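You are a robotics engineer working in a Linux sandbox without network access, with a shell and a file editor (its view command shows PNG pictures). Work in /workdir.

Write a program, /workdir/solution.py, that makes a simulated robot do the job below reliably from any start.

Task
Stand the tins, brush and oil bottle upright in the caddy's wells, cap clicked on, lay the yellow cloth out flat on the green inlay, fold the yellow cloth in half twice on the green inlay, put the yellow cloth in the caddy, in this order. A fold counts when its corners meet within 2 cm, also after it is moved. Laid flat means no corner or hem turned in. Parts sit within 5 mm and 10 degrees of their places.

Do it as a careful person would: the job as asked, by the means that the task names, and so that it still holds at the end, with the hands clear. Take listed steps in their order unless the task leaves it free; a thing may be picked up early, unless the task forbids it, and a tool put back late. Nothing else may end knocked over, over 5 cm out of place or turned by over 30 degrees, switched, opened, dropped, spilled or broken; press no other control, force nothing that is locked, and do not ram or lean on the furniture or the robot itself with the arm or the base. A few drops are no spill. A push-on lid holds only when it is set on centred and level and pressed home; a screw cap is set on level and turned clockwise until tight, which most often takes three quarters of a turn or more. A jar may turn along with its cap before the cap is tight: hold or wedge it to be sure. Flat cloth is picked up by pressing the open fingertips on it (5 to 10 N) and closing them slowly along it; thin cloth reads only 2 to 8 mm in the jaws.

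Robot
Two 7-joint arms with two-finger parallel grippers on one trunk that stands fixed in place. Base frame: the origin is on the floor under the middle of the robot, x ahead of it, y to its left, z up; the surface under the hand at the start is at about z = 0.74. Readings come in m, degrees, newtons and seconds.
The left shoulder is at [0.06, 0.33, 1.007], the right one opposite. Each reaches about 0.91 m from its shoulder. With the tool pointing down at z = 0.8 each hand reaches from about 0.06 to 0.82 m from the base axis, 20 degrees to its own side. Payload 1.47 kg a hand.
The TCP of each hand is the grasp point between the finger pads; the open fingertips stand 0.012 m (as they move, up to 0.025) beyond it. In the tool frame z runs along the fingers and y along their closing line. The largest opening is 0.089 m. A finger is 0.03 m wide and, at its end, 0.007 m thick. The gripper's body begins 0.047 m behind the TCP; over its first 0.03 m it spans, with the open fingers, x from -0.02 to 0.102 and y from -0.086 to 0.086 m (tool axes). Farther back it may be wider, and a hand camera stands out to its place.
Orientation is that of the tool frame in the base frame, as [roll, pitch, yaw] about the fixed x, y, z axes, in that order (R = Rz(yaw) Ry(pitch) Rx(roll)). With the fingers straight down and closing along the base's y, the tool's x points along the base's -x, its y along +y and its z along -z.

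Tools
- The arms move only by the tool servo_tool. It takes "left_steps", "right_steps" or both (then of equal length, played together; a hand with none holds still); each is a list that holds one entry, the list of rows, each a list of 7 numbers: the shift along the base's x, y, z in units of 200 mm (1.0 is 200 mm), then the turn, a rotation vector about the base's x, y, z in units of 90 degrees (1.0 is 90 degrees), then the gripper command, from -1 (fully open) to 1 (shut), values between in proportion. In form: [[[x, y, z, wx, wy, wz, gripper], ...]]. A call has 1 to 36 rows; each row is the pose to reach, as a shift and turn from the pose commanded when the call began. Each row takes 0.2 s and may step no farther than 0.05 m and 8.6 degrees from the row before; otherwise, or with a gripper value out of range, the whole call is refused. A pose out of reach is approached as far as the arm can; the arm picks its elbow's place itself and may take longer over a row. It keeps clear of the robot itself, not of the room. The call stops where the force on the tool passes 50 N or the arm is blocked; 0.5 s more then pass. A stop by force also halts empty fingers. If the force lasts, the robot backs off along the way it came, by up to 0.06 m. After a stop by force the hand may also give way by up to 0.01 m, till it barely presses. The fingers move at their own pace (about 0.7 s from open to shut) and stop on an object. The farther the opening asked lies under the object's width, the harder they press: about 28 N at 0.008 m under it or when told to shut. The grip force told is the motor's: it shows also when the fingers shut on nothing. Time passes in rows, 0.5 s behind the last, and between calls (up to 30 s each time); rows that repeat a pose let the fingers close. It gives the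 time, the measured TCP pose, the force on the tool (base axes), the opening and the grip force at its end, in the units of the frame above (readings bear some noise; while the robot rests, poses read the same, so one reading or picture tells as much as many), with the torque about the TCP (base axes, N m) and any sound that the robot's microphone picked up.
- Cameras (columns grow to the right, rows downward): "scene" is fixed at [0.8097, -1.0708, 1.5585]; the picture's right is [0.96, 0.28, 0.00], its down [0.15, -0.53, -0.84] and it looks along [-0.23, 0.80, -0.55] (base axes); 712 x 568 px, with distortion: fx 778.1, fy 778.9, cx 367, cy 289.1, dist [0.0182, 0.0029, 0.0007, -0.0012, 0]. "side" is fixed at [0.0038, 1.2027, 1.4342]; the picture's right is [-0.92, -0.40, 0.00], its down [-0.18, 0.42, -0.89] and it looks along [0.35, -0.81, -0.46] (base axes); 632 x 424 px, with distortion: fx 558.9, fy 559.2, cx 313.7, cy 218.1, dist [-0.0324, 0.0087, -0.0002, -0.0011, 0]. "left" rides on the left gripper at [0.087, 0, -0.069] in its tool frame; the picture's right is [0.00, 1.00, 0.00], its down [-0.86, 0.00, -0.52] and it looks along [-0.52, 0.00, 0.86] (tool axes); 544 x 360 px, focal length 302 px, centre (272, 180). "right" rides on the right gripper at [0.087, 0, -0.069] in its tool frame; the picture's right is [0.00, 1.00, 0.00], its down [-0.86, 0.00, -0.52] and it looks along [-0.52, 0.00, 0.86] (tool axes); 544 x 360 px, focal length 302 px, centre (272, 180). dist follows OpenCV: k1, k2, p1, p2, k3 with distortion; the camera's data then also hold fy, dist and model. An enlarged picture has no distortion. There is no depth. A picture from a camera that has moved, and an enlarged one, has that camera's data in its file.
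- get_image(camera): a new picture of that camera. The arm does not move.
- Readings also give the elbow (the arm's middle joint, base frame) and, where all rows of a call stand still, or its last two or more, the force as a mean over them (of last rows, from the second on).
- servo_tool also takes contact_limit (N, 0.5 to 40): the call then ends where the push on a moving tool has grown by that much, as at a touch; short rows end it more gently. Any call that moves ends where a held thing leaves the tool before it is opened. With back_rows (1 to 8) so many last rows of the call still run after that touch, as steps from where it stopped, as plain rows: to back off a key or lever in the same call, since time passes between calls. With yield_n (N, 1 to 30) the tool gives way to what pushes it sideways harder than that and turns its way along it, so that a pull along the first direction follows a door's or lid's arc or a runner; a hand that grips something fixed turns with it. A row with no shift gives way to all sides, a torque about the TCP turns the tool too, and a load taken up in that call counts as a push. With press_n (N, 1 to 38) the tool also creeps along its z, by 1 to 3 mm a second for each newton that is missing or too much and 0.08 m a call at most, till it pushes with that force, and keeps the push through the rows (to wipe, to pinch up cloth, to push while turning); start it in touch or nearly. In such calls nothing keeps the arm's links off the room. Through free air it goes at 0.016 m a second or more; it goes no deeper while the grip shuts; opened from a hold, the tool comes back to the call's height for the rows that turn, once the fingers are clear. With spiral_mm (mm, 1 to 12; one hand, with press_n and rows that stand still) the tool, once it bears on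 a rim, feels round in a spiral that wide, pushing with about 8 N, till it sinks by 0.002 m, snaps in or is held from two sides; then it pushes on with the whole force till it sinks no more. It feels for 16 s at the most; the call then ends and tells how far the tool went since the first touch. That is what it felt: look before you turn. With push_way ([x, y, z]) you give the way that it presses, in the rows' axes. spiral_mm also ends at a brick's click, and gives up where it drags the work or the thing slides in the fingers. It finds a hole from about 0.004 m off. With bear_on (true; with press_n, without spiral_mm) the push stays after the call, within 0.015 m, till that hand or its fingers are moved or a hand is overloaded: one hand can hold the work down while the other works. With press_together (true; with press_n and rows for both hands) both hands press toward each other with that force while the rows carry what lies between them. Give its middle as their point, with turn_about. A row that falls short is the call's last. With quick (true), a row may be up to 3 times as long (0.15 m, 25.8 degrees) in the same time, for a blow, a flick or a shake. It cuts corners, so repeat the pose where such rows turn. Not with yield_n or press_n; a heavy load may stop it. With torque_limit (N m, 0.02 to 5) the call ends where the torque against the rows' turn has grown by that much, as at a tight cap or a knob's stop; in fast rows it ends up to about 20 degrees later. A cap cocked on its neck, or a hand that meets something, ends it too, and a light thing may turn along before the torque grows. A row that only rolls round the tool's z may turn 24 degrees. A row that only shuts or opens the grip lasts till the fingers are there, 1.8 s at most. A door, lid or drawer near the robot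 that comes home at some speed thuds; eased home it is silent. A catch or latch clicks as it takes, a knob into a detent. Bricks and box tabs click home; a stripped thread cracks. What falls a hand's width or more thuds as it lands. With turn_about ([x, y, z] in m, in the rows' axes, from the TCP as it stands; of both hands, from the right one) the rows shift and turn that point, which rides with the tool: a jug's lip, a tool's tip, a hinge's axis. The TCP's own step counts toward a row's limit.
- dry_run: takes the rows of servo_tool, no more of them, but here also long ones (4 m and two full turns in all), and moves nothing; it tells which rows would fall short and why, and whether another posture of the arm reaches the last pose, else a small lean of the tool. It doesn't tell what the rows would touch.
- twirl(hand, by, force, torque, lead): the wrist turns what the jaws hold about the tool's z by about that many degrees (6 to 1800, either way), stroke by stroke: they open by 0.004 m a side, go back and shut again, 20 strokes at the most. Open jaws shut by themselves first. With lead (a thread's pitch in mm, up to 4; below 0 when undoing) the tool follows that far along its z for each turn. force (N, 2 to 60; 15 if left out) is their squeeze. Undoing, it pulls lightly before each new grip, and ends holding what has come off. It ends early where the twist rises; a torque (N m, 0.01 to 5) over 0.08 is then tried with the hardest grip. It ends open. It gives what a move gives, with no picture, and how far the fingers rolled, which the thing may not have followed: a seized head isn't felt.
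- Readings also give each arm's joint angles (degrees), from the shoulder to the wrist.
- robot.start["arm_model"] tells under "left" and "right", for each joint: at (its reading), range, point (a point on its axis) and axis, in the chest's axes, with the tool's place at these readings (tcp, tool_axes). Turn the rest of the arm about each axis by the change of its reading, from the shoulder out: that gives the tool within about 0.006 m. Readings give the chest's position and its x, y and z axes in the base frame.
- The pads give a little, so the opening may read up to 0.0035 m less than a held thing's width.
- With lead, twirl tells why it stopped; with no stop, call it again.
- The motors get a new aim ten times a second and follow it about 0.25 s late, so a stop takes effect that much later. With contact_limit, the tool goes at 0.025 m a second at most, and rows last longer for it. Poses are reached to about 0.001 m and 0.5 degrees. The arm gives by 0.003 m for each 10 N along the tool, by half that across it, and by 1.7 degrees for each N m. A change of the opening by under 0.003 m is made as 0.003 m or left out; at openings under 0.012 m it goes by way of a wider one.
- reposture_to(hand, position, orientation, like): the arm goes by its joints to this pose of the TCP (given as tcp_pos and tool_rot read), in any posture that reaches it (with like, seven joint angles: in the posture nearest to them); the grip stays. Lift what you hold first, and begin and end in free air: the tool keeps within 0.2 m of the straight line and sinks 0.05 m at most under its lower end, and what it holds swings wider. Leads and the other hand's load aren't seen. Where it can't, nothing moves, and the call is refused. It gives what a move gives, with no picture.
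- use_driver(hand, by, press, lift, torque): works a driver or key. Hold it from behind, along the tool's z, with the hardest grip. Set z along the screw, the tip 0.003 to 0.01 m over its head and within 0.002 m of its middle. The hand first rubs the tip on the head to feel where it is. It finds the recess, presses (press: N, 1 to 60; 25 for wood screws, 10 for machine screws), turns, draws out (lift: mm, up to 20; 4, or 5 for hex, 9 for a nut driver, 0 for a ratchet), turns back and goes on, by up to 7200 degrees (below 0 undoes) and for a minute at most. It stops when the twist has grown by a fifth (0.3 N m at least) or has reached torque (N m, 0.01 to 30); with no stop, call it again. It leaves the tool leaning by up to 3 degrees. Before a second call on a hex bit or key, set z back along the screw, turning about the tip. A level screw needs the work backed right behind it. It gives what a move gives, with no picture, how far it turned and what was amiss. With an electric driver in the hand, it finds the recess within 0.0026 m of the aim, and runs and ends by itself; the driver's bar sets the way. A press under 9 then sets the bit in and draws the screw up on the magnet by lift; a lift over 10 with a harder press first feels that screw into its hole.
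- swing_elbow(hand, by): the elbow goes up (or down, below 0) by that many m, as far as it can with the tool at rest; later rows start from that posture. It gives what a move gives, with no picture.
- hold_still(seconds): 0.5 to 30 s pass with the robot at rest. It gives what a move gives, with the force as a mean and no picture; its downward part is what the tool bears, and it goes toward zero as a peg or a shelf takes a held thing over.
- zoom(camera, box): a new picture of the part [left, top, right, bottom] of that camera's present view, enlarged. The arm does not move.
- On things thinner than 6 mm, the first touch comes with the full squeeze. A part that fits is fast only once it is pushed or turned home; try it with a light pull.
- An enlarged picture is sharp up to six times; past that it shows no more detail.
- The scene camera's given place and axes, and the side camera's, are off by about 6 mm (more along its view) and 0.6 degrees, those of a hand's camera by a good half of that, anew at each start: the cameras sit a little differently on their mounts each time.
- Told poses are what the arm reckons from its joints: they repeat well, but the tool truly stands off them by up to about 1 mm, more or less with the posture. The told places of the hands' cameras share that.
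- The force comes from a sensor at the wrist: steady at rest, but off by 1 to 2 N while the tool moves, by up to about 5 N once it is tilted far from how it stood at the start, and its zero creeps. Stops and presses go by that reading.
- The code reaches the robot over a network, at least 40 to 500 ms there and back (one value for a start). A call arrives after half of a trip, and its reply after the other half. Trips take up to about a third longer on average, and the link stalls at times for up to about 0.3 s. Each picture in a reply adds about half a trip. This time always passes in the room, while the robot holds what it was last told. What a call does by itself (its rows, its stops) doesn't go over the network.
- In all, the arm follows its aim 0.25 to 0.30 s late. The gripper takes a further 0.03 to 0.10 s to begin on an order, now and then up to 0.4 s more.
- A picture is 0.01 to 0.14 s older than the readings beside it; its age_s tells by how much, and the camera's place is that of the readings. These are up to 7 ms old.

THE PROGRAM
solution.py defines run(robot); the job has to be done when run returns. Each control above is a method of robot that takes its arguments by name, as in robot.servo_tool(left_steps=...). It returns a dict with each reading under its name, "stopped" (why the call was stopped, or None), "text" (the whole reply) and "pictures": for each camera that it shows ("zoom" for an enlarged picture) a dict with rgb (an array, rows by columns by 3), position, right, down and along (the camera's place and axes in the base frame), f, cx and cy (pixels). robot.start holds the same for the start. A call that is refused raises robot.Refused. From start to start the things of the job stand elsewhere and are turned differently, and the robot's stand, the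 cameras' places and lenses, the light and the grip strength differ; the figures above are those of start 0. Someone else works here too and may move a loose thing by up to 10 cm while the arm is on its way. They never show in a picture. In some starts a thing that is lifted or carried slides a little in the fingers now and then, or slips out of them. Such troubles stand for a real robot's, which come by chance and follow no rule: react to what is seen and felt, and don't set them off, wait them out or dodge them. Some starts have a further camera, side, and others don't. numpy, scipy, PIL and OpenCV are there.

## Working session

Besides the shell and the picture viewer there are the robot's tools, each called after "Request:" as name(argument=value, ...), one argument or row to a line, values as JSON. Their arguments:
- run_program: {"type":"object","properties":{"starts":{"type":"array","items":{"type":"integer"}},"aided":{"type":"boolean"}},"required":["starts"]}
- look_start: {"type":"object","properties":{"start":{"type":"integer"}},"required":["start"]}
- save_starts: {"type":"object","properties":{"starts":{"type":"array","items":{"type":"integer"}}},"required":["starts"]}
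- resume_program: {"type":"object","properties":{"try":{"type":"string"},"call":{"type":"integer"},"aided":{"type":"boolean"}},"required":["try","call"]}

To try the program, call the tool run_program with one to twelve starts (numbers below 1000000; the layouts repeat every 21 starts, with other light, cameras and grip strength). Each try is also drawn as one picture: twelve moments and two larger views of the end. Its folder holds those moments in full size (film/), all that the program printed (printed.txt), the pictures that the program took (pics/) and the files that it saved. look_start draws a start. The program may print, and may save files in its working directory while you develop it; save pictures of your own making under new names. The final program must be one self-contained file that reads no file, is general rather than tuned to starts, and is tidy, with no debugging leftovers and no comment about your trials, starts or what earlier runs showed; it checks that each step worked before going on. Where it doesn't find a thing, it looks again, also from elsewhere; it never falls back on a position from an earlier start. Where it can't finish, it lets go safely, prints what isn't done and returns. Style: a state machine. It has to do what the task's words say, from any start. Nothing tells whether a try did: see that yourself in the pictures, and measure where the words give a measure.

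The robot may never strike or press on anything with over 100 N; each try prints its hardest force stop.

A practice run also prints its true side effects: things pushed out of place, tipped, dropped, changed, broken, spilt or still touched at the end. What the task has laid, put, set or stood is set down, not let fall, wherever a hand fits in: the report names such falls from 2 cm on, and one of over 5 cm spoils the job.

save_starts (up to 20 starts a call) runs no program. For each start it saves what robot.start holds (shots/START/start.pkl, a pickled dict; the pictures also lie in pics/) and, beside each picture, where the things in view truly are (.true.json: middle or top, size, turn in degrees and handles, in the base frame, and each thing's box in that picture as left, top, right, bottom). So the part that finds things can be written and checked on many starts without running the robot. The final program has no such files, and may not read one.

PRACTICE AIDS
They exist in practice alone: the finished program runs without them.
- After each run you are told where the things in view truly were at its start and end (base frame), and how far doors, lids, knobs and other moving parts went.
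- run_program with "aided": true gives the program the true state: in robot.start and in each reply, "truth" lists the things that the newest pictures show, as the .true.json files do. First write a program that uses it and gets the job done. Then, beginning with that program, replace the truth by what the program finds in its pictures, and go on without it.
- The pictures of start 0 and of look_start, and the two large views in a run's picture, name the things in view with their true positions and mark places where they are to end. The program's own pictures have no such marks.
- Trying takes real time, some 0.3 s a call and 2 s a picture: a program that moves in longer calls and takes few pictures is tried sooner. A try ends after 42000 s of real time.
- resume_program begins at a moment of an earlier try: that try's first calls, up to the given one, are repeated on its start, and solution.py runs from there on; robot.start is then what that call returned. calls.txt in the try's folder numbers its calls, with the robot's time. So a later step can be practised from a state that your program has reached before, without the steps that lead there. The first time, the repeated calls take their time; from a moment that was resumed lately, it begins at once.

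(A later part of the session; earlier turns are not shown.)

```bash
cd /workdir; cat src/70_cloth.py src/75_pincher.py
```

```text
# ----------------------------------------------------------------------------
# Seeing the inlay and the cloth
# ----------------------------------------------------------------------------

LONG, SHORT = 0.412, 0.297
FARTHEST = 0.858
Corner = collections.namedtuple("Corner", "tip sides sharp")


def farthest(hand, y):
    """The greatest x at which a hand can work on the table, along the line y."""
    return SHOULDER[hand][0] + np.sqrt(FARTHEST ** 2 - (y - SHOULDER[hand][1]) ** 2)


def cloth_coloured(rgb):
    r, g, b, _ = shares(rgb)
    return (r - b > 0.22) & (r > g) & (r - g < 0.25)


class Inlay:
    """The green inlay: its corner nearest to the robot's right, and the lane on it that is free of other things."""

    def __init__(self, near, right, left, others):
        self.near, self.right, self.left, self.others = near, right, left, others

    @classmethod
    def find(cls, view, table):
        plan = Plan((0.15, -0.5), (1.1, 0.7), 0.002)
        points = plan.points(table)
        seen = view.sees(points)
        green, yellow = (view.sample(view.colours[name], points) > 0.5 for name in ("green", "yellow"))
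        found = pieces(opened(closed(green, 3), 4), 15000)
        if not found:
            return None
        edges = []
        for mask, valid in ((found[0], seen & ~yellow), (found[0].T, (seen & ~yellow).T)):
            first, lines = mask.argmax(0), np.arange(mask.shape[1])
            bordered = (first > 5) & valid[first - 5, lines]
            if bordered.sum() < 40:
                return None
            edges.append(np.percentile(first[bordered], 15) - 1.5)
        near, right = plan.place(edges)
        ahead, aside = points[..., 0] - near, points[..., 1] - right
        lane = (ahead > 0.01) & (ahead < 0.5) & (aside > SHORT) & (aside < 0.6)
        others = points[opened(lane & seen & ~found[0] & ~closed(yellow, 3), 6)]
        return cls(near, right, others[:, 1].min(initial=right + 0.6), others[::150] + 0.02 * UP)

    def middle(self, span):
        """The y along which a cloth of this width is laid: well onto the inlay, as far as the right arm reaches."""
        handy = np.sqrt((FARTHEST - 0.015) ** 2 - (self.near + LONG - SHOULDER["right"][0]) ** 2) + SHOULDER["right"][1]
        return min(np.clip(handy, self.right + 0.02, self.right + 0.05) + span / 2, (self.right + self.left) / 2)

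    def overhang(self, points):
        """How far points lie beyond the lane's near, right and left border."""
        return np.array([self.near - points[:, 0].min(), self.right - points[:, 1].min(), points[:, 1].max() - self.left])

    def clearance(self, centres, radii):
        return gap_between((centres, radii), (self.others, np.full(len(self.others), 0.02))) if len(self.others) else 1.0


class Sheet:
    """The cloth as it is seen from above: its outline on the table, and the corners of that outline."""

    def __init__(self, plan, picture, mask, whole):
        self.plan, self.picture, self.mask, self.whole = plan, picture, mask, whole
        self.area = mask.sum() * plan.cell ** 2
        self.middle = plan.place(np.argwhere(mask).mean(0))
        border = ndimage.gaussian_filter1d(plan.place(outline(mask)), 1.5, axis=0, mode="wrap")
        run = np.concatenate([[0], np.cumsum(np.linalg.norm(np.roll(border, -1, 0) - border, axis=1))])
        marks = np.arange(0, run[-1], 0.001)
        self.border = np.stack([np.interp(marks, run[:-1], c, period=run[-1]) for c in border.T], 1)

    @classmethod
    def find(cls, views, plan, level):
        """The largest yellow patch; each picture fills in what those before it do not show."""
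        picture, seen = np.zeros((*plan.shape, 3), np.uint8), np.zeros(plan.shape, bool)
        for view in views:
            laid, valid = plan.lay(view, level)
            picture[valid & ~seen] = np.clip(laid * (view.grey.mean() / view.grey), 0, 255)[valid & ~seen]
            seen |= valid
        found = pieces(opened(cloth_coloured(picture) & seen, 1), 0.006 / plan.cell ** 2)
        if not found:
            return None
        mask = ndimage.binary_fill_holes(found[0])
        return cls(plan, picture, mask, not (mask & ~ndimage.binary_erosion(seen, iterations=5)).any())

    def corners(self):
        """The outline's outward bends; `sharp` (0 to 1) tells how much each is like one of the cloth's own."""
        border, found = self.border, []
        back, on = np.roll(border, 18, 0) - border, np.roll(border, -18, 0) - border
        cosine = (back * on).sum(1) / np.linalg.norm(back, axis=1) / np.linalg.norm(on, axis=1)
        outer = self.plan.value(self.mask, border + (back + on) / 3) > 0.5
        peaks = (cosine == ndimage.maximum_filter1d(cosine, 25, mode="wrap")) & (cosine > -0.88) & outer
        for k in np.flatnonzero(peaks):
            runs = [border[(k + s * np.arange(5, 27)) % len(border)] for s in (-1, 1)]
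            sides = np.array([unit(run[11:].mean(0) - run[:11].mean(0)) for run in runs])
            normals = np.array([across(side) for side in sides])
            feet = np.array([run.mean(0) for run in runs])
            tip = np.linalg.lstsq(normals, (normals * feet).sum(1), rcond=None)[0]
            angle = np.degrees(np.arccos(np.clip(sides[0] @ sides[1], -1, 1)))
            blunt = np.linalg.norm(border - tip, axis=1).min()
            sharp = ramp(angle, 120, 100) * ramp(angle, 20, 70) * ramp(blunt, 0.009, 0.004)
            found.append(Corner(tip if blunt < 0.004 else border[k], sides, float(sharp)))
        return found

    def box(self):
        """The corners of the smallest rectangle round the outline: near right, near left, far left, far right."""
        points = cv2.boxPoints(cv2.minAreaRect((1000 * self.border).astype(np.float32))) / 1000
        return np.array(sorted(points, key=lambda p: (225 + 45 - azimuth(p - points.mean(0))) % 360), float)

    def quad(self):
        """Like the box, but with each side laid along the outline."""
        sides = []
        for a, b in zip(self.box, np.roll(self.box, -1, 0)):
            share = (self.border - a) @ (b - a) / norm(b - a) ** 2
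            depth = np.abs((self.border - a) @ across(unit(b - a)))
            points = self.border[(np.abs(share - 0.5) < 0.43) & (depth < 0.045)]
            if len(points) < 500 * norm(b - a):
                return self.box
            fit = cv2.fitLine((1000 * points).astype(np.float32), cv2.DIST_HUBER, 1.5, 0.01, 0.001).ravel()
            sides.append((*across(fit[:2]), across(fit[:2]) @ fit[2:] / 1000))
        return np.array([np.linalg.solve(pair[:, :2], pair[:, 2]) for pair in np.stack([np.roll(sides, 1, 0), sides], 1)])

    def point(self, ahead, aside):
        """A point by its shares of the way from the near side to the far one, and from the right to the left."""
        return np.array([(1 - ahead) * (1 - aside), (1 - ahead) * aside, ahead * aside, ahead * (1 - aside)]) @ self.quad

    def length(self, aside=0.5):
        return norm(self.point(1, aside) - self.point(0, aside))

    def width(self, ahead=0.5):
        return norm(self.point(ahead, 1) - self.point(ahead, 0))

    def off_outline(self, xy):
        return float(np.linalg.norm(self.border - xy, axis=1).min())

    @property
    def nearly_open(self):
        return self.area > max(0.76 * LONG * SHORT, 0.93 * self.length() * self.width())

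    def shortfalls(self):
        """How much is missing of the whole cloth at the places (ahead, aside) of its far end, sides and corners."""
        length, width = (LONG, SHORT) if self.length() > self.width() else (SHORT, LONG)
        missing = {(1, aside): length - self.length(aside) for aside in (0.2, 0.8)}
        missing.update({(ahead, aside): width - self.width(ahead) for ahead in (0.3, 0.7) for aside in (0, 1)})
        missing.update({place: self.off_outline(self.point(*place)) - 0.002 for place in itertools.product((0, 1), (0, 1))})
        return missing

    @property
    def flat(self):
        return self.area > 0.97 * LONG * SHORT and max(self.shortfalls().values()) < 0.0105

    @property
    def skew(self):
        """How far the far side stands to the left of the near one."""
        return (self.point(1, 0.5) - self.point(0, 0.5)) @ unit(self.point(0.5, 1) - self.point(0.5, 0))

    @property
    def doubled(self):
        """Whether it lies folded in even layers, which a pinch at its border would take together."""
        size = sorted((self.length(), self.width()))
        halves = np.array([(LONG / 2, SHORT), (SHORT / 2, LONG), (SHORT / 2, LONG / 2)])
        return self.area > 0.88 * np.prod(size) and np.abs(halves - size).max(1).min() < 0.025

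    @property
    def spine(self):
        """The middle of the twice folded cloth's long side that lies ahead or to the right, and the way from it inward."""
        ends = [(0.5, 0), (0.5, 1)] if self.length() > self.width() else [(1, 0.5), (0, 0.5)]
        return self.point(*ends[0]), unit(self.point(*ends[1]) - self.point(*ends[0]))

    def misfit(self, folds):
        """How far apart the corners are after one or two folds, by how much larger than due the cloth looks."""
        lengths, widths = ([side(share) for share in (0.1, 0.9)] for side in (self.length, self.width))
        if folds == 2 and lengths < widths:
            lengths, widths = widths, lengths
        length, width = LONG / 2 + 0.003, SHORT if folds == 1 else SHORT / 2 + 0.003
        along, aside = np.abs(np.subtract(lengths, length)).max(), np.abs(np.subtract(widths, width)).max()
        return np.hypot(2 * along, folds * aside) + (self.area < 0.93 * length * width)


# ----------------------------------------------------------------------------
# Looking at the cloth, pinching it and letting it go
# ----------------------------------------------------------------------------

# Where the cloth is pinched, the azimuth along which the jaws had best close, and from how wide.
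Pinch = collections.namedtuple("Pinch", "point way opening")
DOWN = [0, 0, -1]


def pinching(pinch, level, face, lean):
    """The pose whose fingertips rest on both sides of the pinch's point."""
    q = pose((0, 0, 0), face, lean, pinch.opening)
    heel = -PAD * np.clip(lean / 8, -1, 1)
    q[:3] = at(pinch.point, level) - axes(q) @ [heel, 0, tip_length(pinch.opening)]
    q[:2] -= 0.008 * np.clip(lean / 15, -1, 1) * heading(face)
    return q


def resting(hand, q, level, by=(0.0, 0.0), opening=0.0):
    """The pose with its tips shifted, and its lowest point at a level."""
    q = moved(by_tip(hand, at(tip_of(q)[:2] + by, level + 0.003), q[3], q[4:6]), opening=opening)
    return moved(q, UP * (level - lowest(q)))


class Hold:
    """The poses in which both hands have the cloth, to be carried about as one."""

    def __init__(self, poses, table):
        self.poses, self.table = poses, table
        left, right = (tip_of(poses[h])[:2] for h in HANDS)
        self.middle, self.span, self.line = (left + right) / 2, norm(left - right), 90 + wrap(azimuth(left - right) - 90)

    def at(self, xy, height, line=90.0, back=0.0):
        """The poses with their middle over xy, the left hand at the azimuth `line` from the right one,
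        and the fingers leaned back toward the cloth that they draw."""
        turn = line - self.line
        spin, half = turning(np.radians(turn) * UP)[:2, :2], heading(line) * self.span / 2
        return {h: by_tip(h, at(xy + SIDE[h] * half, self.table + height), q[3] + turn, spin @ q[4:6] + back * heading(line + 90))
                for h, q in self.poses.items()}

    def straighten(self, xy, height):
        """Takes as much lean out of the hands as they can do without, side by side over xy."""
        leaning = self.poses
        for share in np.linspace(0, 1, 5):
            self.poses = {h: pose(q, q[3], share * q[4:6], q[6]) for h, q in leaning.items()}
            if arms_gap(*self.at(xy, height).values()) > 0.03:
                break

    def lifting(self, xy, height):
        """The stations that lift the cloth and turn it on the way to xy, till the hands stand abreast."""
        first = min(height, 0.15)
        return [self.at(self.middle + share * (xy - self.middle), first + share * (height - first),
                        self.line + share * (90 - self.line)) for share in np.linspace(0, 1, 6)]


class Pincher:
    def __init__(self, scout):
        self.scout, self.arms, self.eyes, self.room = scout, scout.arms, scout.eyes, scout.room
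        self.inlay = None

    def overview(self, xy):
        view = self.scout.view_of("left", at(xy, self.room.table), 0.48, (0, -8, -16, -24), (0,))
        if view is None:
            raise Trouble("the left hand cannot look at the inlay")
        return view

    def find_inlay(self):
        for x, y in ((-0.09, 0.3), (-0.15, 0.2), (0.0, 0.35)):
            self.inlay = Inlay.find(self.overview(self.room.caddy.top[:2] + (x, y)), self.room.table)
            if self.inlay:
                log('   inlay', self.inlay.near, self.inlay.right, self.inlay.left, len(self.inlay.others), self.room.caddy.top, self.room.caddy.yaw, self.eyes.correction['left'].tolist())  #DBG
                return
        raise Trouble("the inlay was not found")

    def look(self):
        """The cloth as it lies now, from as many places as it takes to see all of it."""
        inlay, level = self.inlay, self.room.table + 0.002
        plan = Plan((inlay.near - 0.1, inlay.right - 0.3), (inlay.near + 0.62, inlay.right + 0.6), 0.001)
        spots = np.array([(0.17, 0.18), (0.05, 0.18), (0.3, 0.18), (0.2, -0.02), (0.2, 0.38)]) + (inlay.near, inlay.right)
        self.scout.travel({"left": viewing(at(spots[0], level), 0.48), "right": Scout.PARKED["right"]})
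        views = []
        for spot in spots:
            views.append(self.overview(spot))
            sheet = Sheet.find(views, plan, level)
            if sheet and sheet.whole:
                break
        if sheet is None:
            raise Trouble("the cloth was not found")
        if len(views) == 1:
            low, high = sheet.border.min(0) - 0.015, sheet.border.max(0) + 0.015
            views.insert(0, self.eyes.zoom("left", views[0], np.array([at(low, level), at(high, level)])))
            sheet = Sheet.find(views, plan, level) or sheet
        logsheet(self, sheet, views)  #DBG
        return sheet

    def trails(self):
        """Whether the scene camera shows cloth at the table's edge."""
        inlay, view = self.inlay, self.eyes.look("scene")
        strip = Plan((inlay.near - 0.05, inlay.right - 0.02), (inlay.near + 0.005, inlay.left + 0.02), 0.004)
        return cloth_coloured(strip.lay(view, self.room.table)[0] * (view.grey.mean() / view.grey)).sum() > 12

    def wrists_clear(self, poses):
        return all(norm(q[4:6]) < 50 and self.room.clearance(*wrist_spheres(h, q)) > 0.01 for h, q in poses.items())

    def stances(self, hand, pinch, turn=0.0, offs=(0,)):
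        """Poses for a pinch with their costs, cheapest first; the hand has to be free to turn on by `turn`."""
        found, out, caddy = [], outward(hand, pinch.point), self.room.caddy
        level = caddy.tray()[2] if caddy.over_tray(at(pinch.point, 0)) else self.room.table
        for off, side in itertools.product(offs, (90, -90)):
            face = out + wrap(pinch.way + off + side - out)
            for lean in range(-24, 49, 6):
                q = pinching(pinch, level, face, lean)
                if abs(face - out) < 160 and abs(face + turn - out) < 155 and in_reach(hand, q) and self.wrists_clear({hand: q}):
                    centres, radii = hand_spheres(moved(q, 0.004 * UP))
                    if min(self.room.clearance(centres, radii), self.inlay.clearance(centres, radii)) > 0.0035:
                        found.append((abs(off) / 25 + abs(lean) / 30 + (lean / 40) ** 2 + abs(face + turn / 2 - out) / 300, q))
        return sorted(found, key=lambda f: f[0])[:30]

    def holds_for(self, pinches, xy, height, offs=(0,)):
        """The handiest holds at two pinches, {hand: pinch}, that can be lifted to over xy: [(cost, hold)]."""
        turn = wrap(90 - azimuth(pinches["left"].point - pinches["right"].point))
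        options = [[(cost, q, arm_spheres(h, q)) for cost, q in self.stances(h, pinches[h], turn, offs)] for h in HANDS]
        found = []
        for (a, left, first), (b, right, second) in sorted(itertools.product(*options), key=lambda o: o[0][0] + o[1][0])[:150]:
            hold = Hold({"left": left, "right": right}, self.room.table)
            gap = gap_between(first, second)
            if gap > 0.015 and all(abs(left[3] - h.poses["left"][3]) + abs(right[3] - h.poses["right"][3]) > 40 for _, h in found):
                gap = min([gap] + [arms_gap(*poses.values()) for poses in hold.lifting(xy, height)])
                found += [(a + b + 20 * max(0, 0.04 - gap), hold)] * (gap > 0.01)
            if len(found) == 3:
                break
        return found

    def approach(self, poses, onward=()):
        """Brings the hands to just over poses, each from its own side, if the arms can go there and onward."""
        over = {h: moved(q, 0.03 * UP) for h, q in poses.items()}
        aside = {h: drawn_in(h, moved(q, (-0.04, 0.1 * SIDE[h], 0.1))) for h, q in over.items()}
        for via in (None, aside):
            way = self.scout.way_to(over, via=via)
            apart = len(poses) == 1 or all(arms_gap(station["left"], station["right"]) > 0.012 for station in way)
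            if apart and self.arms.can_follow(by_hand(way + [poses, *onward])):
                self.arms.go(by_hand(way))
                return True
        return False

    def load(self, hand):
        """The force on a hand, and the torque about its fingertips."""
        q, force = self.arms.pose(hand), self.arms.force(hand)
        return np.array([force, self.arms.read(hand, "ft_torque") - np.cross(tip_of(q) - q[:3], force)])

    def press(self, poses, force):
        """Comes down from just over poses and presses on the cloth, rocking each hand until both of its
        fingertips bear alike. Returns the reading that stands for the force."""
        arms = self.arms
        arms.go({h: [moved(q, 0.013 * UP)] for h, q in poses.items()}, step=0.012)
        idle = {h: self.load(h) for h in poses}
        reading = float(np.clip(force + np.mean([load[0, 2] for load in idle.values()]), 2, 30))
        rock = {h: np.zeros(7) for h in poses}
        arms.move({h: [moved(q, 0.005 * UP)] for h, q in poses.items()})
        for _ in range(7):
            arms.move({h: [arms.pose(h) + rock[h]] * 4 for h in poses}, press_n=reading, push_way=DOWN)
            even = True
            for h, q in poses.items():
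                push, torque = self.load(h) - idle[h]
                line, lever = unit(axes(q)[:2, 1]), q[6] / 2 + 0.0035
                uneven = across(torque) @ line / (force * lever)
                rock[h][4:6] = line * np.clip(uneven, -1, 1) * 0.9
                even &= push[2] > 0.6 * force and (abs(uneven) < 0.15 or q[6] == 0)
                log('   press', h, round(push[2], 1), round(uneven, 2), arms.pose(h)[4:6].round(2))  #DBG
            if even:
                break
        return reading

    def holds(self, hand):
        return 0.0007 < self.arms.width(hand) < 0.02 and self.arms.opening[hand] < 0.001

    def pinch(self, poses, force, inward=None, lift=0.025):
        """Presses the open fingertips on the cloth, shuts them slowly, and once more where the cloth
        has given way and left them slack; then lifts it a little. A hand that has a way inward keeps
        that finger still, and sweeps the cloth's edge toward it with the other."""
        arms = self.arms
        drift = {h: at(inward[h], 0) * q[6] / 2 if inward else np.zeros(3) for h, q in poses.items()}
        reading = self.press(poses, force)
        arms.move({h: [moved(arms.pose(h), share * drift[h], opening=q[6] * (1 - share)) for share in (*np.linspace(0, 1, 9), 1, 1)]
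                   for h, q in poses.items()}, press_n=reading, push_way=DOWN)
        for _ in range(3):
            slack = [h for h in poses if arms.read(h, "finger_force") < 16]
            if slack:
                log('   SLACK', [(arms.width(h), float(arms.read(h, "finger_force"))) for h in slack])  #DBG
                arms.move({h: [moved(arms.pose(h), opening=opening) for opening in (0.007, 0.0, 0.0)] for h in slack})
        arms.move({h: [arms.pose(h)] * 3 for h in poses}, press_n=3, push_way=DOWN)
        arms.go({h: [moved(arms.pose(h), share * lift * UP) for share in (0.4, 1)] for h in poses})
        log('   PINCH', force, [arms.width(h) for h in poses], [q[3:].round(3).tolist() for q in poses.values()])  #DBG
        return all(self.holds(h) for h in poses)

    def carry(self, stations, **options):
        self.arms.go(by_hand(stations), **options)
        if not all(self.holds(h) for h in stations[0]):
            raise Trouble("the cloth has slipped out")

    def lowered(self, poses, height):
        return {h: resting(h, q, self.room.table + height) for h, q in poses.items()}

    def let_go(self, hands, level, stroke=(0.0, 0.0)):
        """Opens the jaws, strokes the pinched bit down with their tips at a level, and lifts them."""
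        arms, ways = self.arms, {}
        for h in hands:
            q = arms.pose(h)
            way = [resting(h, q, level, share * np.array(stroke), 0.02) for share in (0.33, 0.67, 1)]
            ways[h] = way + [moved(way[-1], 0.05 * UP)]
        arms.move({h: [moved(arms.pose(h), opening=0.014)] for h in hands})
        arms.move(ways)

    def set_down(self, hands=HANDS):
        """Lowers what the hands hold onto the inlay, where they are, and lets go."""
        self.arms.move(by_hand([self.lowered({h: self.arms.pose(h) for h in hands}, 0.012)]), step=0.02, contact_limit=8)
        self.let_go(hands, min(lowest(self.arms.pose(h)) for h in hands))

    def bring_back(self):
        """Draws cloth that one hand or both still hold over the inlay and sets it down there."""
        arms, inlay = self.arms, self.inlay
        hands = [h for h in HANDS if self.holds(h)]
        if hands:
            if len(hands) == 1:
                self.scout.park(*(h for h in HANDS if h not in hands))
            middle = np.mean([tip_of(arms.pose(h)) for h in hands], axis=0)
            spot = np.array([inlay.near + 0.28, inlay.middle(SHORT), self.room.table + 0.09])
            lift = UP * max(0, spot[2] - middle[2])
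            arms.move({h: [by_tip(h, tip_of(arms.pose(h)) + by, arms.pose(h)[3], arms.pose(h)[4:6]) for by in (lift, spot - middle)]
                       for h in hands}, step=0.03)
            self.set_down(hands)
```

```bash
cd /workdir; cat src/80_folder.py src/90_job.py; cat dev/debug.py dev/full.py
```

```text
# ----------------------------------------------------------------------------
# Spreading, smoothing and folding the cloth, and putting it away
# ----------------------------------------------------------------------------

class Folder(Pincher):
    OFFS = (0, 15, -15, 30, -30, 45, -45, 60, -60, 75, -75)
    HIGH = 0.44
    ASLANT = ((0.09, -0.09, 0.47), (0.07, -0.1, 0.4), (0.17, -0.02, 0.19), (0.28, 0.07, 0.05), (0.32, 0.1, 0.02))

    def __init__(self, scout):
        super().__init__(scout)
        self.missed = []
        self.crosswise = self.turned_over = False

    # Spreading

    @staticmethod
    def corner_pinch(corner, toward):
        """A pinch in a corner that closes square to its side that leads toward another corner."""
        inward = unit(corner.sides.sum(0))
        along, other = sorted(corner.sides, key=lambda side: -side @ unit(toward - corner.tip))
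        if corner.sharp > 0.4 and abs(along @ other) < 0.35:
            return Pinch(corner.tip + 0.015 * along + 0.012 * other, azimuth(across(along)), 0.046)
        return Pinch(corner.tip + 0.022 * inward, azimuth(inward), 0.046)

    def corner_pairs(self, sheet):
        """Corners for the left and the right hand, best the cloth's own that end a whole short side: [(score, a, b)]."""
        options = []
        corners = [c for c in sheet.corners if c.tip[0] > self.inlay.near - 0.02]
        for a, b in itertools.permutations(corners, 2):
            span, line = norm(a.tip - b.tip), unit(a.tip - b.tip)
            if span > 0.12 and abs(wrap(90 - azimuth(line))) < 115:
                between = b.tip + np.linspace(0.15, 0.85, 8)[:, None] * span * line
                edge = ramp(np.mean([sheet.off_outline(p) for p in between]), 0.018, 0.008) * max(a.sharp, b.sharp)
                ahead = ramp(-(sheet.middle - a.tip) @ across(line), 0.0, 0.05) * ramp(line[1], 0.3, 0.8)
                whole = max(4 * ramp(abs(span - SHORT + 0.002), 0.02, 0.01), 2.5 * ramp(abs(span - LONG), 0.02, 0.01),
                            1.5 * ramp(abs(span - 0.285), 0.07, 0.035))
                score = (1.5 * (a.sharp + b.sharp) + 5 * min(span, 0.3) + edge * (1.5 + 1.2 * ahead + whole)
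                         - 2 * (span > LONG + 0.025) - 4 * (self.crosswise and span > 0.35)
                         - sum(0.8 for p in self.missed for c in (a, b) if norm(p - c.tip) < 0.04))
                options.append((score, a, b))
        return sorted(options, key=lambda o: -o[0])

    def take_corners(self, sheet, xy):
        """Pinches the cloth at the best two corners that can be reached and lifted; None if it isn't held."""
        pairs, options = self.corner_pairs(sheet), []
        for score, a, b in pairs[:30]:
            if len(options) < 8:
                pinches = {"left": self.corner_pinch(a, b.tip), "right": self.corner_pinch(b, a.tip)}
                options += [(score - 0.4 * cost, hold, a, b) for cost, hold in self.holds_for(pinches, xy, self.HIGH, self.OFFS)]
        for score, hold, a, b in sorted(options, key=lambda o: -o[0]):
            if self.approach(hold.poses, hold.lifting(xy, self.HIGH)):
                log('   choose', round(score, 2), round(pairs[0][0], 2), round(hold.line), [(c.tip.round(3).tolist(), round(c.sharp, 2)) for c in (a, b)])  #DBG
                self.missed += [a.tip, b.tip]
                if self.pinch(hold.poses, 7):
                    return hold
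                self.missed = self.missed[:-2] + [c.tip for h, c in zip(HANDS, (a, b)) if not self.holds(h)]
                self.set_down()
                return None
        self.fetch(sheet)
        return None

    def fetch(self, sheet):
        """Draws the cloth toward the near middle of the lane with one hand, so that other corners come in reach."""
        inlay = self.inlay
        goal = np.array([inlay.near + 0.15, inlay.middle(SHORT)])
        inner = sheet.border[::25] + 0.03 * np.array([unit(sheet.middle - p) for p in sheet.border[::25]])
        spots = [p for p in inner if p[0] > inlay.near + 0.01 and all(norm(p - other) > 0.04 for other in self.missed)]
        by = goal - sheet.middle if norm(goal - sheet.middle) > 0.05 else np.array([0.1, 0.0])
        for spot, hand in itertools.product(sorted(spots, key=lambda p: -p @ by)[:12], HANDS):
            for _, q in self.stances(hand, Pinch(spot, azimuth(by), 0.05), 0, self.OFFS)[:1]:
                end = np.maximum(spot + by, (inlay.near + 0.04, inlay.right + 0.04))
                there = {hand: by_tip(hand, at(end, self.room.table + 0.06), q[3], q[4:6])}
                self.scout.park(*HANDS)
                if self.approach({hand: q}, [there]):
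                    self.missed.append(spot)
                    if self.pinch({hand: q}, 9, lift=0.05):
                        self.carry([there], step=0.03)
                    return self.set_down([hand])
        raise Trouble("no part of the cloth can be reached")

    def drape(self, hold, y, low, end):
        """Lowers the hanging cloth before the table's edge and draws it along the line y onto the inlay,
        as far as x = end or until nothing trails."""
        near = self.inlay.near
        limit = near + 0.2
        while limit < near + LONG + 0.03 and self.wrists_clear(hold.at((limit + 0.005, y), 0.003)):
            limit += 0.005
        before, last = near - 0.06, min(near + LONG - 0.012, limit - 0.03)
        end = min(end, last)
        log('   DRAPE', round(end - near, 3), round(limit - near, 3))  #DBG
        self.carry([hold.at((before, y), self.HIGH)] + [hold.at((before, y), low)] * 3)
        self.carry([hold.at((before + share * (end - before), y), height)
                    for share, height in ((0.35, 0.6 * low), (0.75, 0.045), (0.95, 0.025))], step=0.03)
        while end < last and self.trails():
            end = min(end + 0.06, last)
            self.carry([hold.at((end - 0.015, y), 0.025)], step=0.02)
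        self.carry([self.lowered(hold.at((end, y), 0.0), 0.004)], step=0.02)
        logcloth2(self, 'laid')  #DBG
        self.let_go(HANDS, self.room.table + 0.003, (min(0.04, limit - end), 0))
        self.missed = []

    def spread(self, sheet):
        """Lifts the cloth by two corners, pulls it taut and lays it out."""
        arms, inlay = self.arms, self.inlay
        aloft = np.array([inlay.near + 0.06, inlay.middle(SHORT)])
        hold = self.take_corners(sheet, aloft)
        if hold is None:
            return
        self.turned_over = (sheet.middle - hold.middle) @ heading(hold.line - 90) > 0.05
        self.carry(hold.lifting(aloft, self.HIGH))
        arms.move({h: [moved(arms.pose(h), (0, SIDE[h] * max(0.02, 0.48 - hold.span) / 2, 0))] for h in HANDS},
                  step=0.02, contact_limit=3)
        hold = Hold({h: arms.pose(h) for h in HANDS}, self.room.table)
        log('   TAUT', round(hold.span, 4), arms.force('left'), arms.force('right'))  #DBG
        low, length = (0.3, LONG) if sheet.nearly_open and abs(hold.span - 0.265) < 0.035 else (0.16, 0.23)
        y = inlay.middle(min(hold.span, LONG - 0.03) + 0.025)
        self.crosswise, hold.span = hold.span > 0.34, min(hold.span - 0.005, 0.33)
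        hold.straighten((inlay.near + 0.1, y), 0.1)
        self.carry([hold.at((aloft[0], y), self.HIGH)])
        self.drape(hold, y, low, inlay.near + length)

    def peel(self, hand, q):
        """Pinches lightly, anew if need be, until the jaws have the top layer alone; failing that, more layers."""
        for opening, force, thickest in ((0.03, 4, 0.003), (0.027, 4, 0.003), (0.034, 3, 0.003), (0.04, 7, 0.02)):
            if self.pinch({hand: moved(q, opening=opening)}, force, lift=0.012) and self.arms.width(hand) < thickest:
                return True
            self.arms.shift(hand, opening=0.03)
        return False

    def shake_out(self, sheet):
        """Lifts the cloth by the top layer at one corner, so that its folds fall open, and lays it out aslant.
        As only one hand has it, it stays over the table."""
        inlay, table = self.inlay, self.room.table
        y = inlay.middle(SHORT)
        self.scout.park(*HANDS)
        self.crosswise = self.turned_over = False
        for corner in sorted(sheet.corners, key=lambda c: norm(c.tip - (inlay.near, inlay.right))
                             + sum(norm(p - c.tip) < 0.04 for p in self.missed)):
            inward = unit(corner.sides.sum(0))
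            pinch = Pinch(corner.tip + 0.038 * inward, azimuth(inward), 0.04)
            for hand in sorted(HANDS, key=lambda h: -SIDE[h] * y) * int(pinch.point[0] > inlay.near):
                tips = [at(pinch.point, table + 0.2)] + [(inlay.near + ahead, y + SIDE[hand] * aside, table + height)
                                                        for ahead, aside, height in self.ASLANT]
                for _, q in self.stances(hand, pinch, 0, self.OFFS)[:2]:
                    way = [{hand: by_tip(hand, np.array(tip), q[3])} for tip in tips]
                    if self.approach({hand: q}, way):
                        self.missed.append(corner.tip)
                        if self.peel(hand, q):
                            self.carry(way[:2])
                            self.carry(way[2:] + [self.lowered(way[-1], 0.004)], step=0.03)
                            self.let_go([hand], table + 0.003, 0.025 * unit((1, SIDE[hand])))
                            self.missed = []
                        return
        self.fetch(sheet)

    # Smoothing

    def draw(self, spots, ways, force):
        """Presses the shut fingertips on the cloth at spots and slides them by ways, both given by hand."""
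        arms, table, ends = self.arms, self.room.table, {}
        for h in HANDS:
            out = outward(h, spots[h])
            ends[h] = resting(h, by_tip(h, at(spots[h] + ways[h], table), out + wrap(azimuth(ways[h]) - out, 180)), table)
        poses = {h: moved(ends[h], at(-ways[h], 0)) for h in HANDS}
        if self.approach(poses, [ends]):
            reading = self.press(poses, force)
            arms.move({h: [moved(arms.pose(h), at(ways[h], 0))] * 2 for h in HANDS},
                      step=max(0.002, norm(ways["left"]) / 10), press_n=reading, push_way=DOWN)
            arms.move({h: [moved(arms.pose(h), 0.04 * UP)] for h in HANDS})

    def settle(self, sheet):
        """Presses the two far corners down, and draws the cloth by them till all of it is on the inlay."""
        near, right, left = self.inlay.overhang(sheet.border)
        spots = {h: sheet.border[np.argmax(sheet.border @ (1, SIDE[h]))] - (0.011, 0.014 * SIDE[h]) for h in HANDS}
        room_ahead = min(farthest(h, spot[1]) - spot[0] for h, spot in spots.items())
        by = np.array([min(0.07 if near > 0.018 else max(near + 0.006, 0.004), room_ahead + 0.006),
                       max(right + 0.004, 0) - max(left + 0.004, 0)])
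        log('   SETTLE', by.round(4))  #DBG
        if by[0] > 0:
            self.draw(spots, {h: by for h in HANDS}, 6)

    def square(self, sheet):
        """Pulls the shorter diagonal of the flat cloth out, so that its corners stand square."""
        spots = {"left": sheet.point(0.94, 0.94), "right": sheet.point(0.06, 0.06)}
        if sheet.skew > 0:
            spots = {"left": sheet.point(0.06, 0.94), "right": sheet.point(0.94, 0.06)}
        pull = unit(spots["left"] - spots["right"]) * (0.0055 + abs(sheet.skew) / 1.1)
        log('   SQUARE', round(sheet.skew * 1000, 1))  #DBG
        self.draw(spots, {h: SIDE[h] * pull / 2 for h in HANDS}, 7)

    # Folding

    def take_line(self, left, right, opening, force, xy, height):
        """Pinches up the cloth at two points and lifts it to over xy, so that it hangs in halves
        from the line through them. None if it isn't held."""
        way = azimuth(across(left - right))
        pinches = {"left": Pinch(left, way, opening), "right": Pinch(right, way, opening)}
        for _, hold in self.holds_for(pinches, xy, height):
            if self.approach(hold.poses, hold.lifting(xy, height)):
                log('   FOLD line', round(hold.line, 1), hold.middle.round(4), round(hold.span, 4))  #DBG
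                if not self.pinch(hold.poses, force):
                    return self.set_down()
                logcloth2(self, 'pinched')  #DBG
                self.carry([hold.at(hold.middle, height, hold.line)] + hold.lifting(xy, height)[1:], step=0.025)
                return hold
        raise Trouble("the line to be folded along cannot be reached")

    def fold_first(self, sheet):
        """Folds the cloth across its length and draws it over the table's edge onto the inlay, the fold ahead."""
        near, y = self.inlay.near, self.inlay.middle(SHORT)
        left, right = (sheet.point(0, aside) + unit(sheet.point(1, aside) - sheet.point(0, aside))
                       * ((LONG + sheet.length(aside)) / 4 + 0.002) for aside in (1, 0))
        inset = 0.018 * unit(left - right)
        hold = self.take_line(left - inset, right + inset, 0.044, 7, np.array([near - 0.06, y]), 0.214)
        if hold:
            self.carry([hold.at((near - 0.06, y), 0.124)] * 3, step=0.025)
            way = [hold.at((near + x, y), height) for x, height in ((0.037, 0.074), (0.164, 0.025), (0.214, 0.015))]
            self.carry(way + [self.lowered(way[-1], 0.008)], step=0.02)
            self.let_go(HANDS, self.room.table + 0.012, (0.02, 0))

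    def fold_second(self, sheet):
        """Folds the cloth across its width in the same way. The fold is left round, to be taken by later."""
        near, y = self.inlay.near, self.inlay.right + 0.23
        far_end, near_end = sheet.point(1, 0.51), sheet.point(0, 0.51)
        line = unit(far_end - near_end)
        hold = self.take_line(far_end - 0.04 * line, near_end + 0.018 * line, 0.07, 10, np.array([near - 0.01, y]), 0.16)
        if hold:
            for height in (0.16, 0.05):
                self.carry([hold.at((near - 0.09, y), height, back=15)] * 2, step=0.025)
            way = [hold.at((near + x, y), height, back=15) for x, height in ((0.01, 0.036), (0.094, 0.025), (0.145, 0.02))]
            self.carry(way + [self.lowered(way[-1], 0.008)], step=0.02)
            logcloth2(self, 'laid')  #DBG
            self.let_go(HANDS, self.room.table + 0.01)

    # Putting it away

    def view_tray(self):
        view = self.scout.view_of("right", self.room.caddy.tray(), 0.36)
        if view is None:
            raise Trouble("the right hand cannot look into the tray")
        return view

    def towing(self, start, way):
        """The way from a point into the tray for a cloth that trails toward `way`: [(tip, turn of the cloth)]."""
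        caddy = self.room.caddy
        gate, end, inward = caddy.point(0, 0.15)[:2], caddy.point(0, -0.028)[:2], heading(caddy.yaw - 90)
        a, b, c, d = start, start - 0.07 * way, gate - 0.65 * norm(gate - start) * inward, gate
        t = np.linspace(0, 1, 21)[1:, None]
        path = np.vstack([(1 - t) ** 3 * a + 3 * t * (1 - t) ** 2 * b + 3 * t ** 2 * (1 - t) * c + t ** 3 * d,
                          np.linspace(gate, end, 13)[1:]])
        found, trail = [], way
        for last, point in zip([start, *path], path):
            trail = unit(last + 0.07 * trail - point)
            height = np.interp((end - point) @ inward, (0, 0.004, 0.028, 0.09, 0.18, 0.25), (0.016, 0.025, 0.06, 0.07, 0.06, 0.025))
            found.append((at(point, self.room.table + height), wrap(azimuth(trail) - azimuth(way))))
        return found

    def stow(self, sheet):
        """Takes the folded cloth by the middle of its last fold and tows it over the caddy's side into the tray."""
        spine, way = sheet.spine
        pinch = Pinch(spine + 0.0125 * way, azimuth(way), 0.045)
        path = self.towing(spine + 0.035 * way, way)
        for _, q in self.stances("right", pinch, path[-1][1])[:6]:
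            stations = [{"right": by_tip("right", tip, q[3] + turn, (1 - k / len(path)) * q[4:6])} for k, (tip, turn) in enumerate(path)]
            if self.approach({"right": q}, stations[2::3] + stations[-1:]):
                if not self.pinch({"right": q}, 10, {"right": way}, 0.012):
                    return self.set_down(["right"])
                logcloth2(self, 'laid')  #DBG
                self.carry(stations, step=0.02)
                logcloth2(self, 'laid')  #DBG
                return self.let_go(["right"], self.room.caddy.tray()[2] + 0.01)
        raise Trouble("the folded cloth cannot be reached")

    def in_tray(self):
        """The cloth as it is seen in the caddy, if all of it lies in the tray."""
        caddy, view = self.room.caddy, self.view_tray()
        plan = Plan(caddy.top[:2] - 0.25, caddy.top[:2] + 0.3, 0.001)
        sheet = Sheet.find([view], plan, caddy.tray()[2] + 0.004)
        logsheet(self, sheet, [view], 'tray')  #DBG
        inner = sheet and sheet.middle + 0.95 * (sheet.border - sheet.middle)
        return sheet if sheet and sheet.whole and all(caddy.over_tray(at(p, 0)) for p in inner[::10]) else None


# ----------------------------------------------------------------------------
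# The job, as a state machine: each state does one step, checks it and names the next state
# ----------------------------------------------------------------------------

class Job:
    SETBACKS, TAKES, ROUNDS = 9, 14, 45
    MISFIT = {1: 0.016, 2: 0.022}

    def __init__(self, robot):
        self.arms, self.room = Arms(robot), Room()
        self.scout = Scout(self.arms, Eyes(self.arms), self.room)
        self.stower, self.folder = Stower(self.scout), Folder(self.scout)
        self.setbacks, self.takes = collections.Counter(), collections.Counter()
        self.part = self.held = self.sheet = None
        self.clicked = self.settled = self.done = False
        self.folds = self.rounds = self.pulls = 0
        self.areas = []

    def run(self):
        state = self.get_ready
        while state:
            log('=====', state.__name__, self.part and self.part.name, _N[0])  #DBG
            try:
                state = state()
            except Trouble as trouble:
                state = self.recover(trouble)

    def recover(self, trouble):
        """Empties the hands and takes the job up again by looking, unless this step has failed too often."""
        print(f"Setback: {trouble}")
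        log('TROUBLE', trouble)  #DBG
        self.setbacks[self.part] += 1
        try:
            for hand in HANDS:
                self.arms.unlock(hand)
            if self.stower.holds():
                self.stower.put_back()
            elif self.stower.route:
                self.stower.let_go()
            elif self.folder.inlay:
                self.folder.bring_back()
        except Trouble as more:
            print(f"Setback: {more}")
        if self.setbacks[self.part] > self.SETBACKS:
            return self.finish
        if self.setbacks[None] % 3 == 2:
            self.folds = 0
        if self.room.caddy is None:
            return self.get_ready
        if self.part:
            return self.search_part
        return self.look_at_cloth if self.folder.inlay else self.find_inlay

    def get_ready(self):
        self.scout.travel({"left": Scout.PARKED["left"], "right": viewing((0.5, -0.27, self.room.table), 0.48, 90)})
        self.scout.measure_caddy()
        return self.next_part

    # The tins, the brush, the bottle and its cap

    def next_part(self):
        self.part = next((shape for shape in PARTS if shape not in self.room.stowed), None)
        if self.part is None:
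            return self.find_inlay
        return self.locate_part if self.part in self.room.places else self.search_part

    def search_part(self):
        self.stower.survey(self.part)
        return self.locate_part

    def locate_part(self):
        if not self.stower.locate(self.part):
            raise Trouble(f"the {self.part.name} or a thing near it is not where it was seen")
        (centre, axis), goal = self.room.places[self.part], self.room.goal(self.part)
        return self.check_part if norm(centre - goal[0]) < 0.004 and axis[2] > 0.98 else self.take_part

    def take_part(self):
        self.takes[self.part] += 1
        if self.takes[self.part] > self.TAKES:
            return self.finish
        self.stower.plan(self.part)
        self.held = self.stower.pick(self.part)
        return self.carry_part

    def carry_part(self):
        self.stower.carry(self.part)
        self.held = self.stower.regard_held(self.part, self.held)
        return self.put_part

    def put_part(self):
        goal = self.stower.route.goal
        self.stower.put(self.part, self.held, goal)
        return self.locate_part if self.room.caddy.over_tray(goal[0]) else self.check_part

    def check_part(self):
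        if not self.stower.is_home(self.part):
            self.scout.measure_caddy()
            if not self.stower.is_home(self.part, (-25, 20)):
                raise Trouble(f"the {self.part.name} does not stand in its place")
        if self.part is CAP and not self.clicked:
            return self.click_cap
        self.room.stowed.append(self.part)
        return self.next_part

    def click_cap(self):
        self.clicked = self.stower.press_cap()
        if not self.clicked:
            raise Trouble("the cap was not heard to click")
        return self.check_part

    # The cloth

    def find_inlay(self):
        self.scout.park("right")
        self.scout.calibrate_left()
        self.folder.find_inlay()
        return self.look_at_cloth

    def look_at_cloth(self):
        """Checks the last step on the cloth, and goes back as far as is needed if it did not work."""
        sheet = self.sheet = self.folder.look()
        overhang = self.folder.inlay.overhang(sheet.border)
        while self.folds and sheet.misfit(self.folds) > self.MISFIT[self.folds]:
            self.folds -= 1
        if self.folds == 2:
            return self.check_cloth if self.room.caddy.over_tray(at(sheet.middle, 0)) else self.stow_cloth
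        if self.folds == 1:
            return self.fold_cloth
        laid_out = sheet.area > 0.96 * LONG * SHORT and sheet.length() > sheet.width()
        if not self.settled and (laid_out or overhang[0] > 0.018):
            return self.settle_cloth
        if laid_out and sheet.flat and overhang.max() < 0.008 and (self.folder.turned_over or len(self.areas) > 6):
            return self.square_cloth if abs(sheet.skew) > 0.002 and self.pulls < 3 else self.fold_cloth
        return self.spread_cloth if self.rounds < self.ROUNDS else self.finish

    def spread_cloth(self):
        """Lays the cloth out anew: by two corners, or by one where it lies doubled or gets no more open."""
        self.rounds, self.pulls, self.settled = self.rounds + 1, 0, False
        self.areas.append(self.sheet.area / (LONG * SHORT))
        stuck = len(self.areas) > 3 and np.ptp(self.areas[-3:]) < 0.04 and self.areas[-1] < 0.92
        if stuck or self.sheet.doubled or len(self.areas) > 10:
            self.areas = []
            self.folder.shake_out(self.sheet)
        else:
            self.folder.spread(self.sheet)
        return self.look_at_cloth

    def settle_cloth(self):
        self.settled = True
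        self.folder.settle(self.sheet)
        return self.look_at_cloth

    def square_cloth(self):
        self.pulls += 1
        self.folder.square(self.sheet)
        return self.look_at_cloth

    def fold_cloth(self):
        self.folds, self.areas = self.folds + 1, []
        (self.folder.fold_first if self.folds == 1 else self.folder.fold_second)(self.sheet)
        return self.look_at_cloth

    def stow_cloth(self):
        self.scout.park("left")
        if not self.scout.caddy_stands(self.folder.view_tray()):
            self.scout.measure_caddy()
            return self.look_at_cloth
        self.folder.stow(self.sheet)
        return self.check_cloth

    def check_cloth(self):
        sheet = self.folder.in_tray()
        self.done = sheet is not None and sheet.misfit(2) < self.MISFIT[2]
        self.folds = 0
        return self.finish if self.done else self.look_at_cloth

    def finish(self):
        """Clears the hands and tells what is left undone."""
        with contextlib.suppress(Trouble):
            self.scout.park(*HANDS)
        undone = [f"the {shape.name} is not in its place" for shape in PARTS if shape not in self.room.stowed]
        undone += ["the cloth is not folded and in the caddy"] * (not self.done)
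        print("Not done: " + "; ".join(undone) + "." if undone else "The job is done.")


def run(robot):
    truth0(robot)  #DBG
    Job(robot).run()

# ---- development only
import time as _time, pickle as _pickle
_LOG=open('log.txt','w')
def log(*a):
    print(*a,file=_LOG); _LOG.flush()
_call0=Arms.call
_N=[0]; _T0=_time.time(); TRUTH={}
def _call(self,name,**k):
    t=_time.time()
    try: r=_call0(self,name,**k)
    except Trouble as e:
        log('REFUSED',e); raise
    _N[0]+=1
    s=f'#{_N[0]} {name} t={r.get("time_s")} real{_time.time()-t:.0f}'
    if name=='servo_tool':
        s+=' '+str({a:b for a,b in k.items() if 'steps' not in a} or '')
        for h in HANDS:
            if h+'_steps' in k:
                s+=f' n{len(k[h+"_steps"][0])} {h[0].upper()}{np.round(self.pose(h)[:3],4).tolist()}{np.round(self.pose(h)[3:6]).astype(int).tolist()} F{r[h+"_wrist_force"]} w{r[h+"_width"]} g{r[h+"_finger_force"]}'
        extra=[l for l in r['text'].split('\n') if not l.startswith(('time_s','left_','right_','chest','left joints','right joints'))]
        if extra: s+=' | '+' '.join(extra)[:200]
    elif name=='dry_run': s+=' '+r['text'][:400]
    else: s+=' '+str(k)
    if r.get('truth'):
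        for x in r['truth']:
            TRUTH[x['name']+('T' if 'top' in x else '')]=x
    log(s)
    return r
Arms.call=_call
for _x in []: pass
def truth0(robot):
    for x in robot.start.get('truth',[]): TRUTH[x['name']+('T' if 'top' in x else '')]=x
def logcloth(tag=''):
    if 'yellow cloth' not in TRUTH: return None
    t=TRUTH['yellow cloth']; c=np.array(t['own_corners'])
    log('   CLOTH',tag,t['own_corners'],t['lies_open'],t['top_z'],'sides',np.round(np.linalg.norm(c-np.roll(c,-1,0),axis=1),3))
    return c

NAMES={POLISH:'polish tin',WAX:'wax tin',BOTTLE:'oil bottle',CAP:'black bottle cap',BRUSH:'dusting brush'}
def logtruth(shape,place):
    t=TRUTH.get(NAMES[shape])
    if t: log('      vs truth',np.round((place[0]-t['centre'])*1000,1),'truth',t['centre'],t['yaw'],t['tilt'])
_K=[0]
def keep(tag,*things):
    _pickle.dump((things,TRUTH.get('yellow cloth')),open(f'k{_K[0]:02d}_{tag}.pkl','wb')); log('   kept',_K[0],tag); _K[0]+=1
def bare(v):
    return {k:x for k,x in v.__dict__.items() if k not in ('tones','colours','clear')}
def logsheet(F,S,views,tag='look'):
    keep(tag,[bare(v) for v in views],(F.inlay.near,F.inlay.right-0.33*(tag=='tray')))
    if S is None: return
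    o=np.array([F.inlay.near,F.inlay.right]); t=TRUTH.get('yellow cloth'); s=''
    if t:
        c=np.array(t['own_corners']); d=np.linalg.norm(c[:,None]-c[None],axis=2)
        s=f" | open {t['lies_open']} c {((c-[*o,0.741])*1000).round().astype(int).tolist()} pairs {[round(1000*d[i,j]) for i,j in ((0,3),(1,2),(0,1),(2,3),(0,2),(1,3))]}"
    log(f"   SHEET k{_K[0]-1} area {S.area/LONG/SHORT:.3f} L {[round(1000*S.length(a)) for a in (0.1,0.9)]} W {[round(1000*S.width(a)) for a in (0.1,0.9)]} short {[round(v*1000) for v in S.shortfalls().values()] if S.nearly_open else ''} over {(F.inlay.overhang(S.border)*1000).round().astype(int).tolist()}"+s)
def logcloth2(F,tag):
    if 'yellow cloth' not in TRUTH: return
    F.arms.call('get_image',camera='scene'); o=np.array([F.inlay.near,F.inlay.right,0.741])
    log('   ',tag,((np.array(TRUTH['yellow cloth']['own_corners'])-o)*1000).round().astype(int).tolist(),'tips',[((tip_of(F.arms.pose(h))-o)*1000).round().astype(int).tolist() for h in HANDS])
class Lab(Job):
    LIMIT=7200
    def look_at_cloth(self):
        if _time.time()-_T0>self.LIMIT: print('time up'); return None
        return Job.look_at_cloth(self)
def run(robot):
    truth0(robot); J=Lab(robot); J.run(); print('rounds',J.rounds,int(_time.time()-_T0))
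```

```bash
cd /workdir; ls runs | tail -15; for p in 7:435 4:503 13:399 22:428; do s=${p%:*}; c=${p#*:}; echo "== $s"; grep -E "^#($((c-1))|$c|$((c+1))) " runs/061_start$s/log.txt | cut -c1-200; grep -nE "^ *($((c-1))|$c|$((c+1)))[ .:]" runs/061_start$s/calls.txt | cut -c1-160; done; head -3 runs/061_start7/calls.txt
```

```text
060_start12
060_start3
060_start9
061_start13
061_start14
061_start16
061_start18
061_start20
061_start21
061_start22
061_start26
061_start4
061_start6
061_start7
061_start8
== 7
#434 servo_tool t=807.5 real4  n5 L[0.6439, 0.1501, 0.8286][-90, 0, 0] F[-0.8, -0.2, 0.1] w0.0196 g0.1 n5 R[0.6431, -0.1102, 0.8283][90, 0, 0] F[0.3, 0.0, -0.3] w0.0196 g0.1
#435 servo_tool t=812.8 real4  n23 L[0.5407, 0.0018, 1.1184][0, 31, 0] F[-1.1, 1.0, -0.6] w0.0888 g0.1 n23 R[0.3601, -0.3803, 1.0794][0, 0, 0] F[0.5, -0.4, -0.3] w0.0884 g0.1
#436 servo_tool t=813.7 real1  n1 L[0.5398, -0.0001, 1.1176][0, 31, 0] F[0.0, 1.6, -0.1] w0.0888 g0.0
434:434 807.5 s servo_tool
435:435 812.8 s servo_tool
436:436 813.7 s servo_tool
== 4
#502 servo_tool t=881.4 real4  n5 L[0.6393, 0.2455, 0.8264][-90, 0, 0] F[0.1, -0.2, 0.2] w0.0203 g0.0 n5 R[0.6389, -0.0103, 0.827][90, 0, 0] F[0.0, 0.3, -0.7] w0.0203 g0.1
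#503 servo_tool t=886.7 real3  n23 L[0.537, 0.0991, 1.1179][0, 31, 0] F[-0.4, 0.8, 0.4] w0.0883 g0.2 n23 R[0.3598, -0.3804, 1.0799][0, 0, 0] F[0.3, 0.4, -0.5] w0.0887 g0.1
#504 servo_tool t=887.5 real0  n1 L[0.5358, 0.0984, 1.1151][0, 31, 0] F[-0.5, 0.2, 0.2] w0.0883 g0.1
502:502 881.4 s servo_tool
503:503 886.7 s servo_tool
504:504 887.5 s servo_tool
== 13
#398 servo_tool t=702.5 real5  n5 L[0.6433, 0.2474, 0.8265][-90, 0, 0] F[0.5, 0.5, -0.1] w0.0195 g0.1 n5 R[0.6425, -0.0112, 0.8279][90, 0, 0] F[0.6, -0.2, -0.1] w0.0203 g0.1
#399 servo_tool t=707.8 real4  n23 L[0.541, 0.0999, 1.1191][0, 31, 0] F[0.5, 0.3, -0.4] w0.0889 g0.0 n23 R[0.359, -0.3799, 1.0798][0, 0, 0] F[0.1, -0.7, 0.2] w0.0889 g0.0
#400 servo_tool t=708.6 real1  n1 L[0.5399, 0.0987, 1.1175][0, 31, -1] F[0.4, 0.0, 0.1] w0.0889 g0.0
398:398 702.5 s servo_tool
399:399 707.8 s servo_tool
400:400 708.6 s servo_tool
== 22
#427 servo_tool t=723.8 real4  n5 L[0.6426, 0.2976, 0.8275][-90, 0, 0] F[0.0, 0.1, -0.6] w0.0196 g0.1 n5 R[0.6435, 0.0398, 0.8282][90, 0, 0] F[0.4, 1.3, -0.3] w0.0196 g0.0
#428 servo_tool t=729.0 real4  n23 L[0.5411, 0.1519, 1.1193][0, 31, 0] F[1.0, 0.5, -0.9] w0.0888 g0.1 n23 R[0.3605, -0.3796, 1.0796][0, 0, 0] F[0.4, 1.3, 0.3] w0.0883 g0.1
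#429 servo_tool t=729.9 real1  n1 L[0.5405, 0.1505, 1.116][0, 31, 0] F[0.9, 0.8, -0.3] w0.0888 g0.1
427:427 723.8 s servo_tool
428:428 729.0 s servo_tool
429:429 729.9 s servo_tool
1 4.7 s servo_tool
2 7.4 s servo_tool
3 10.1 s servo_tool
```

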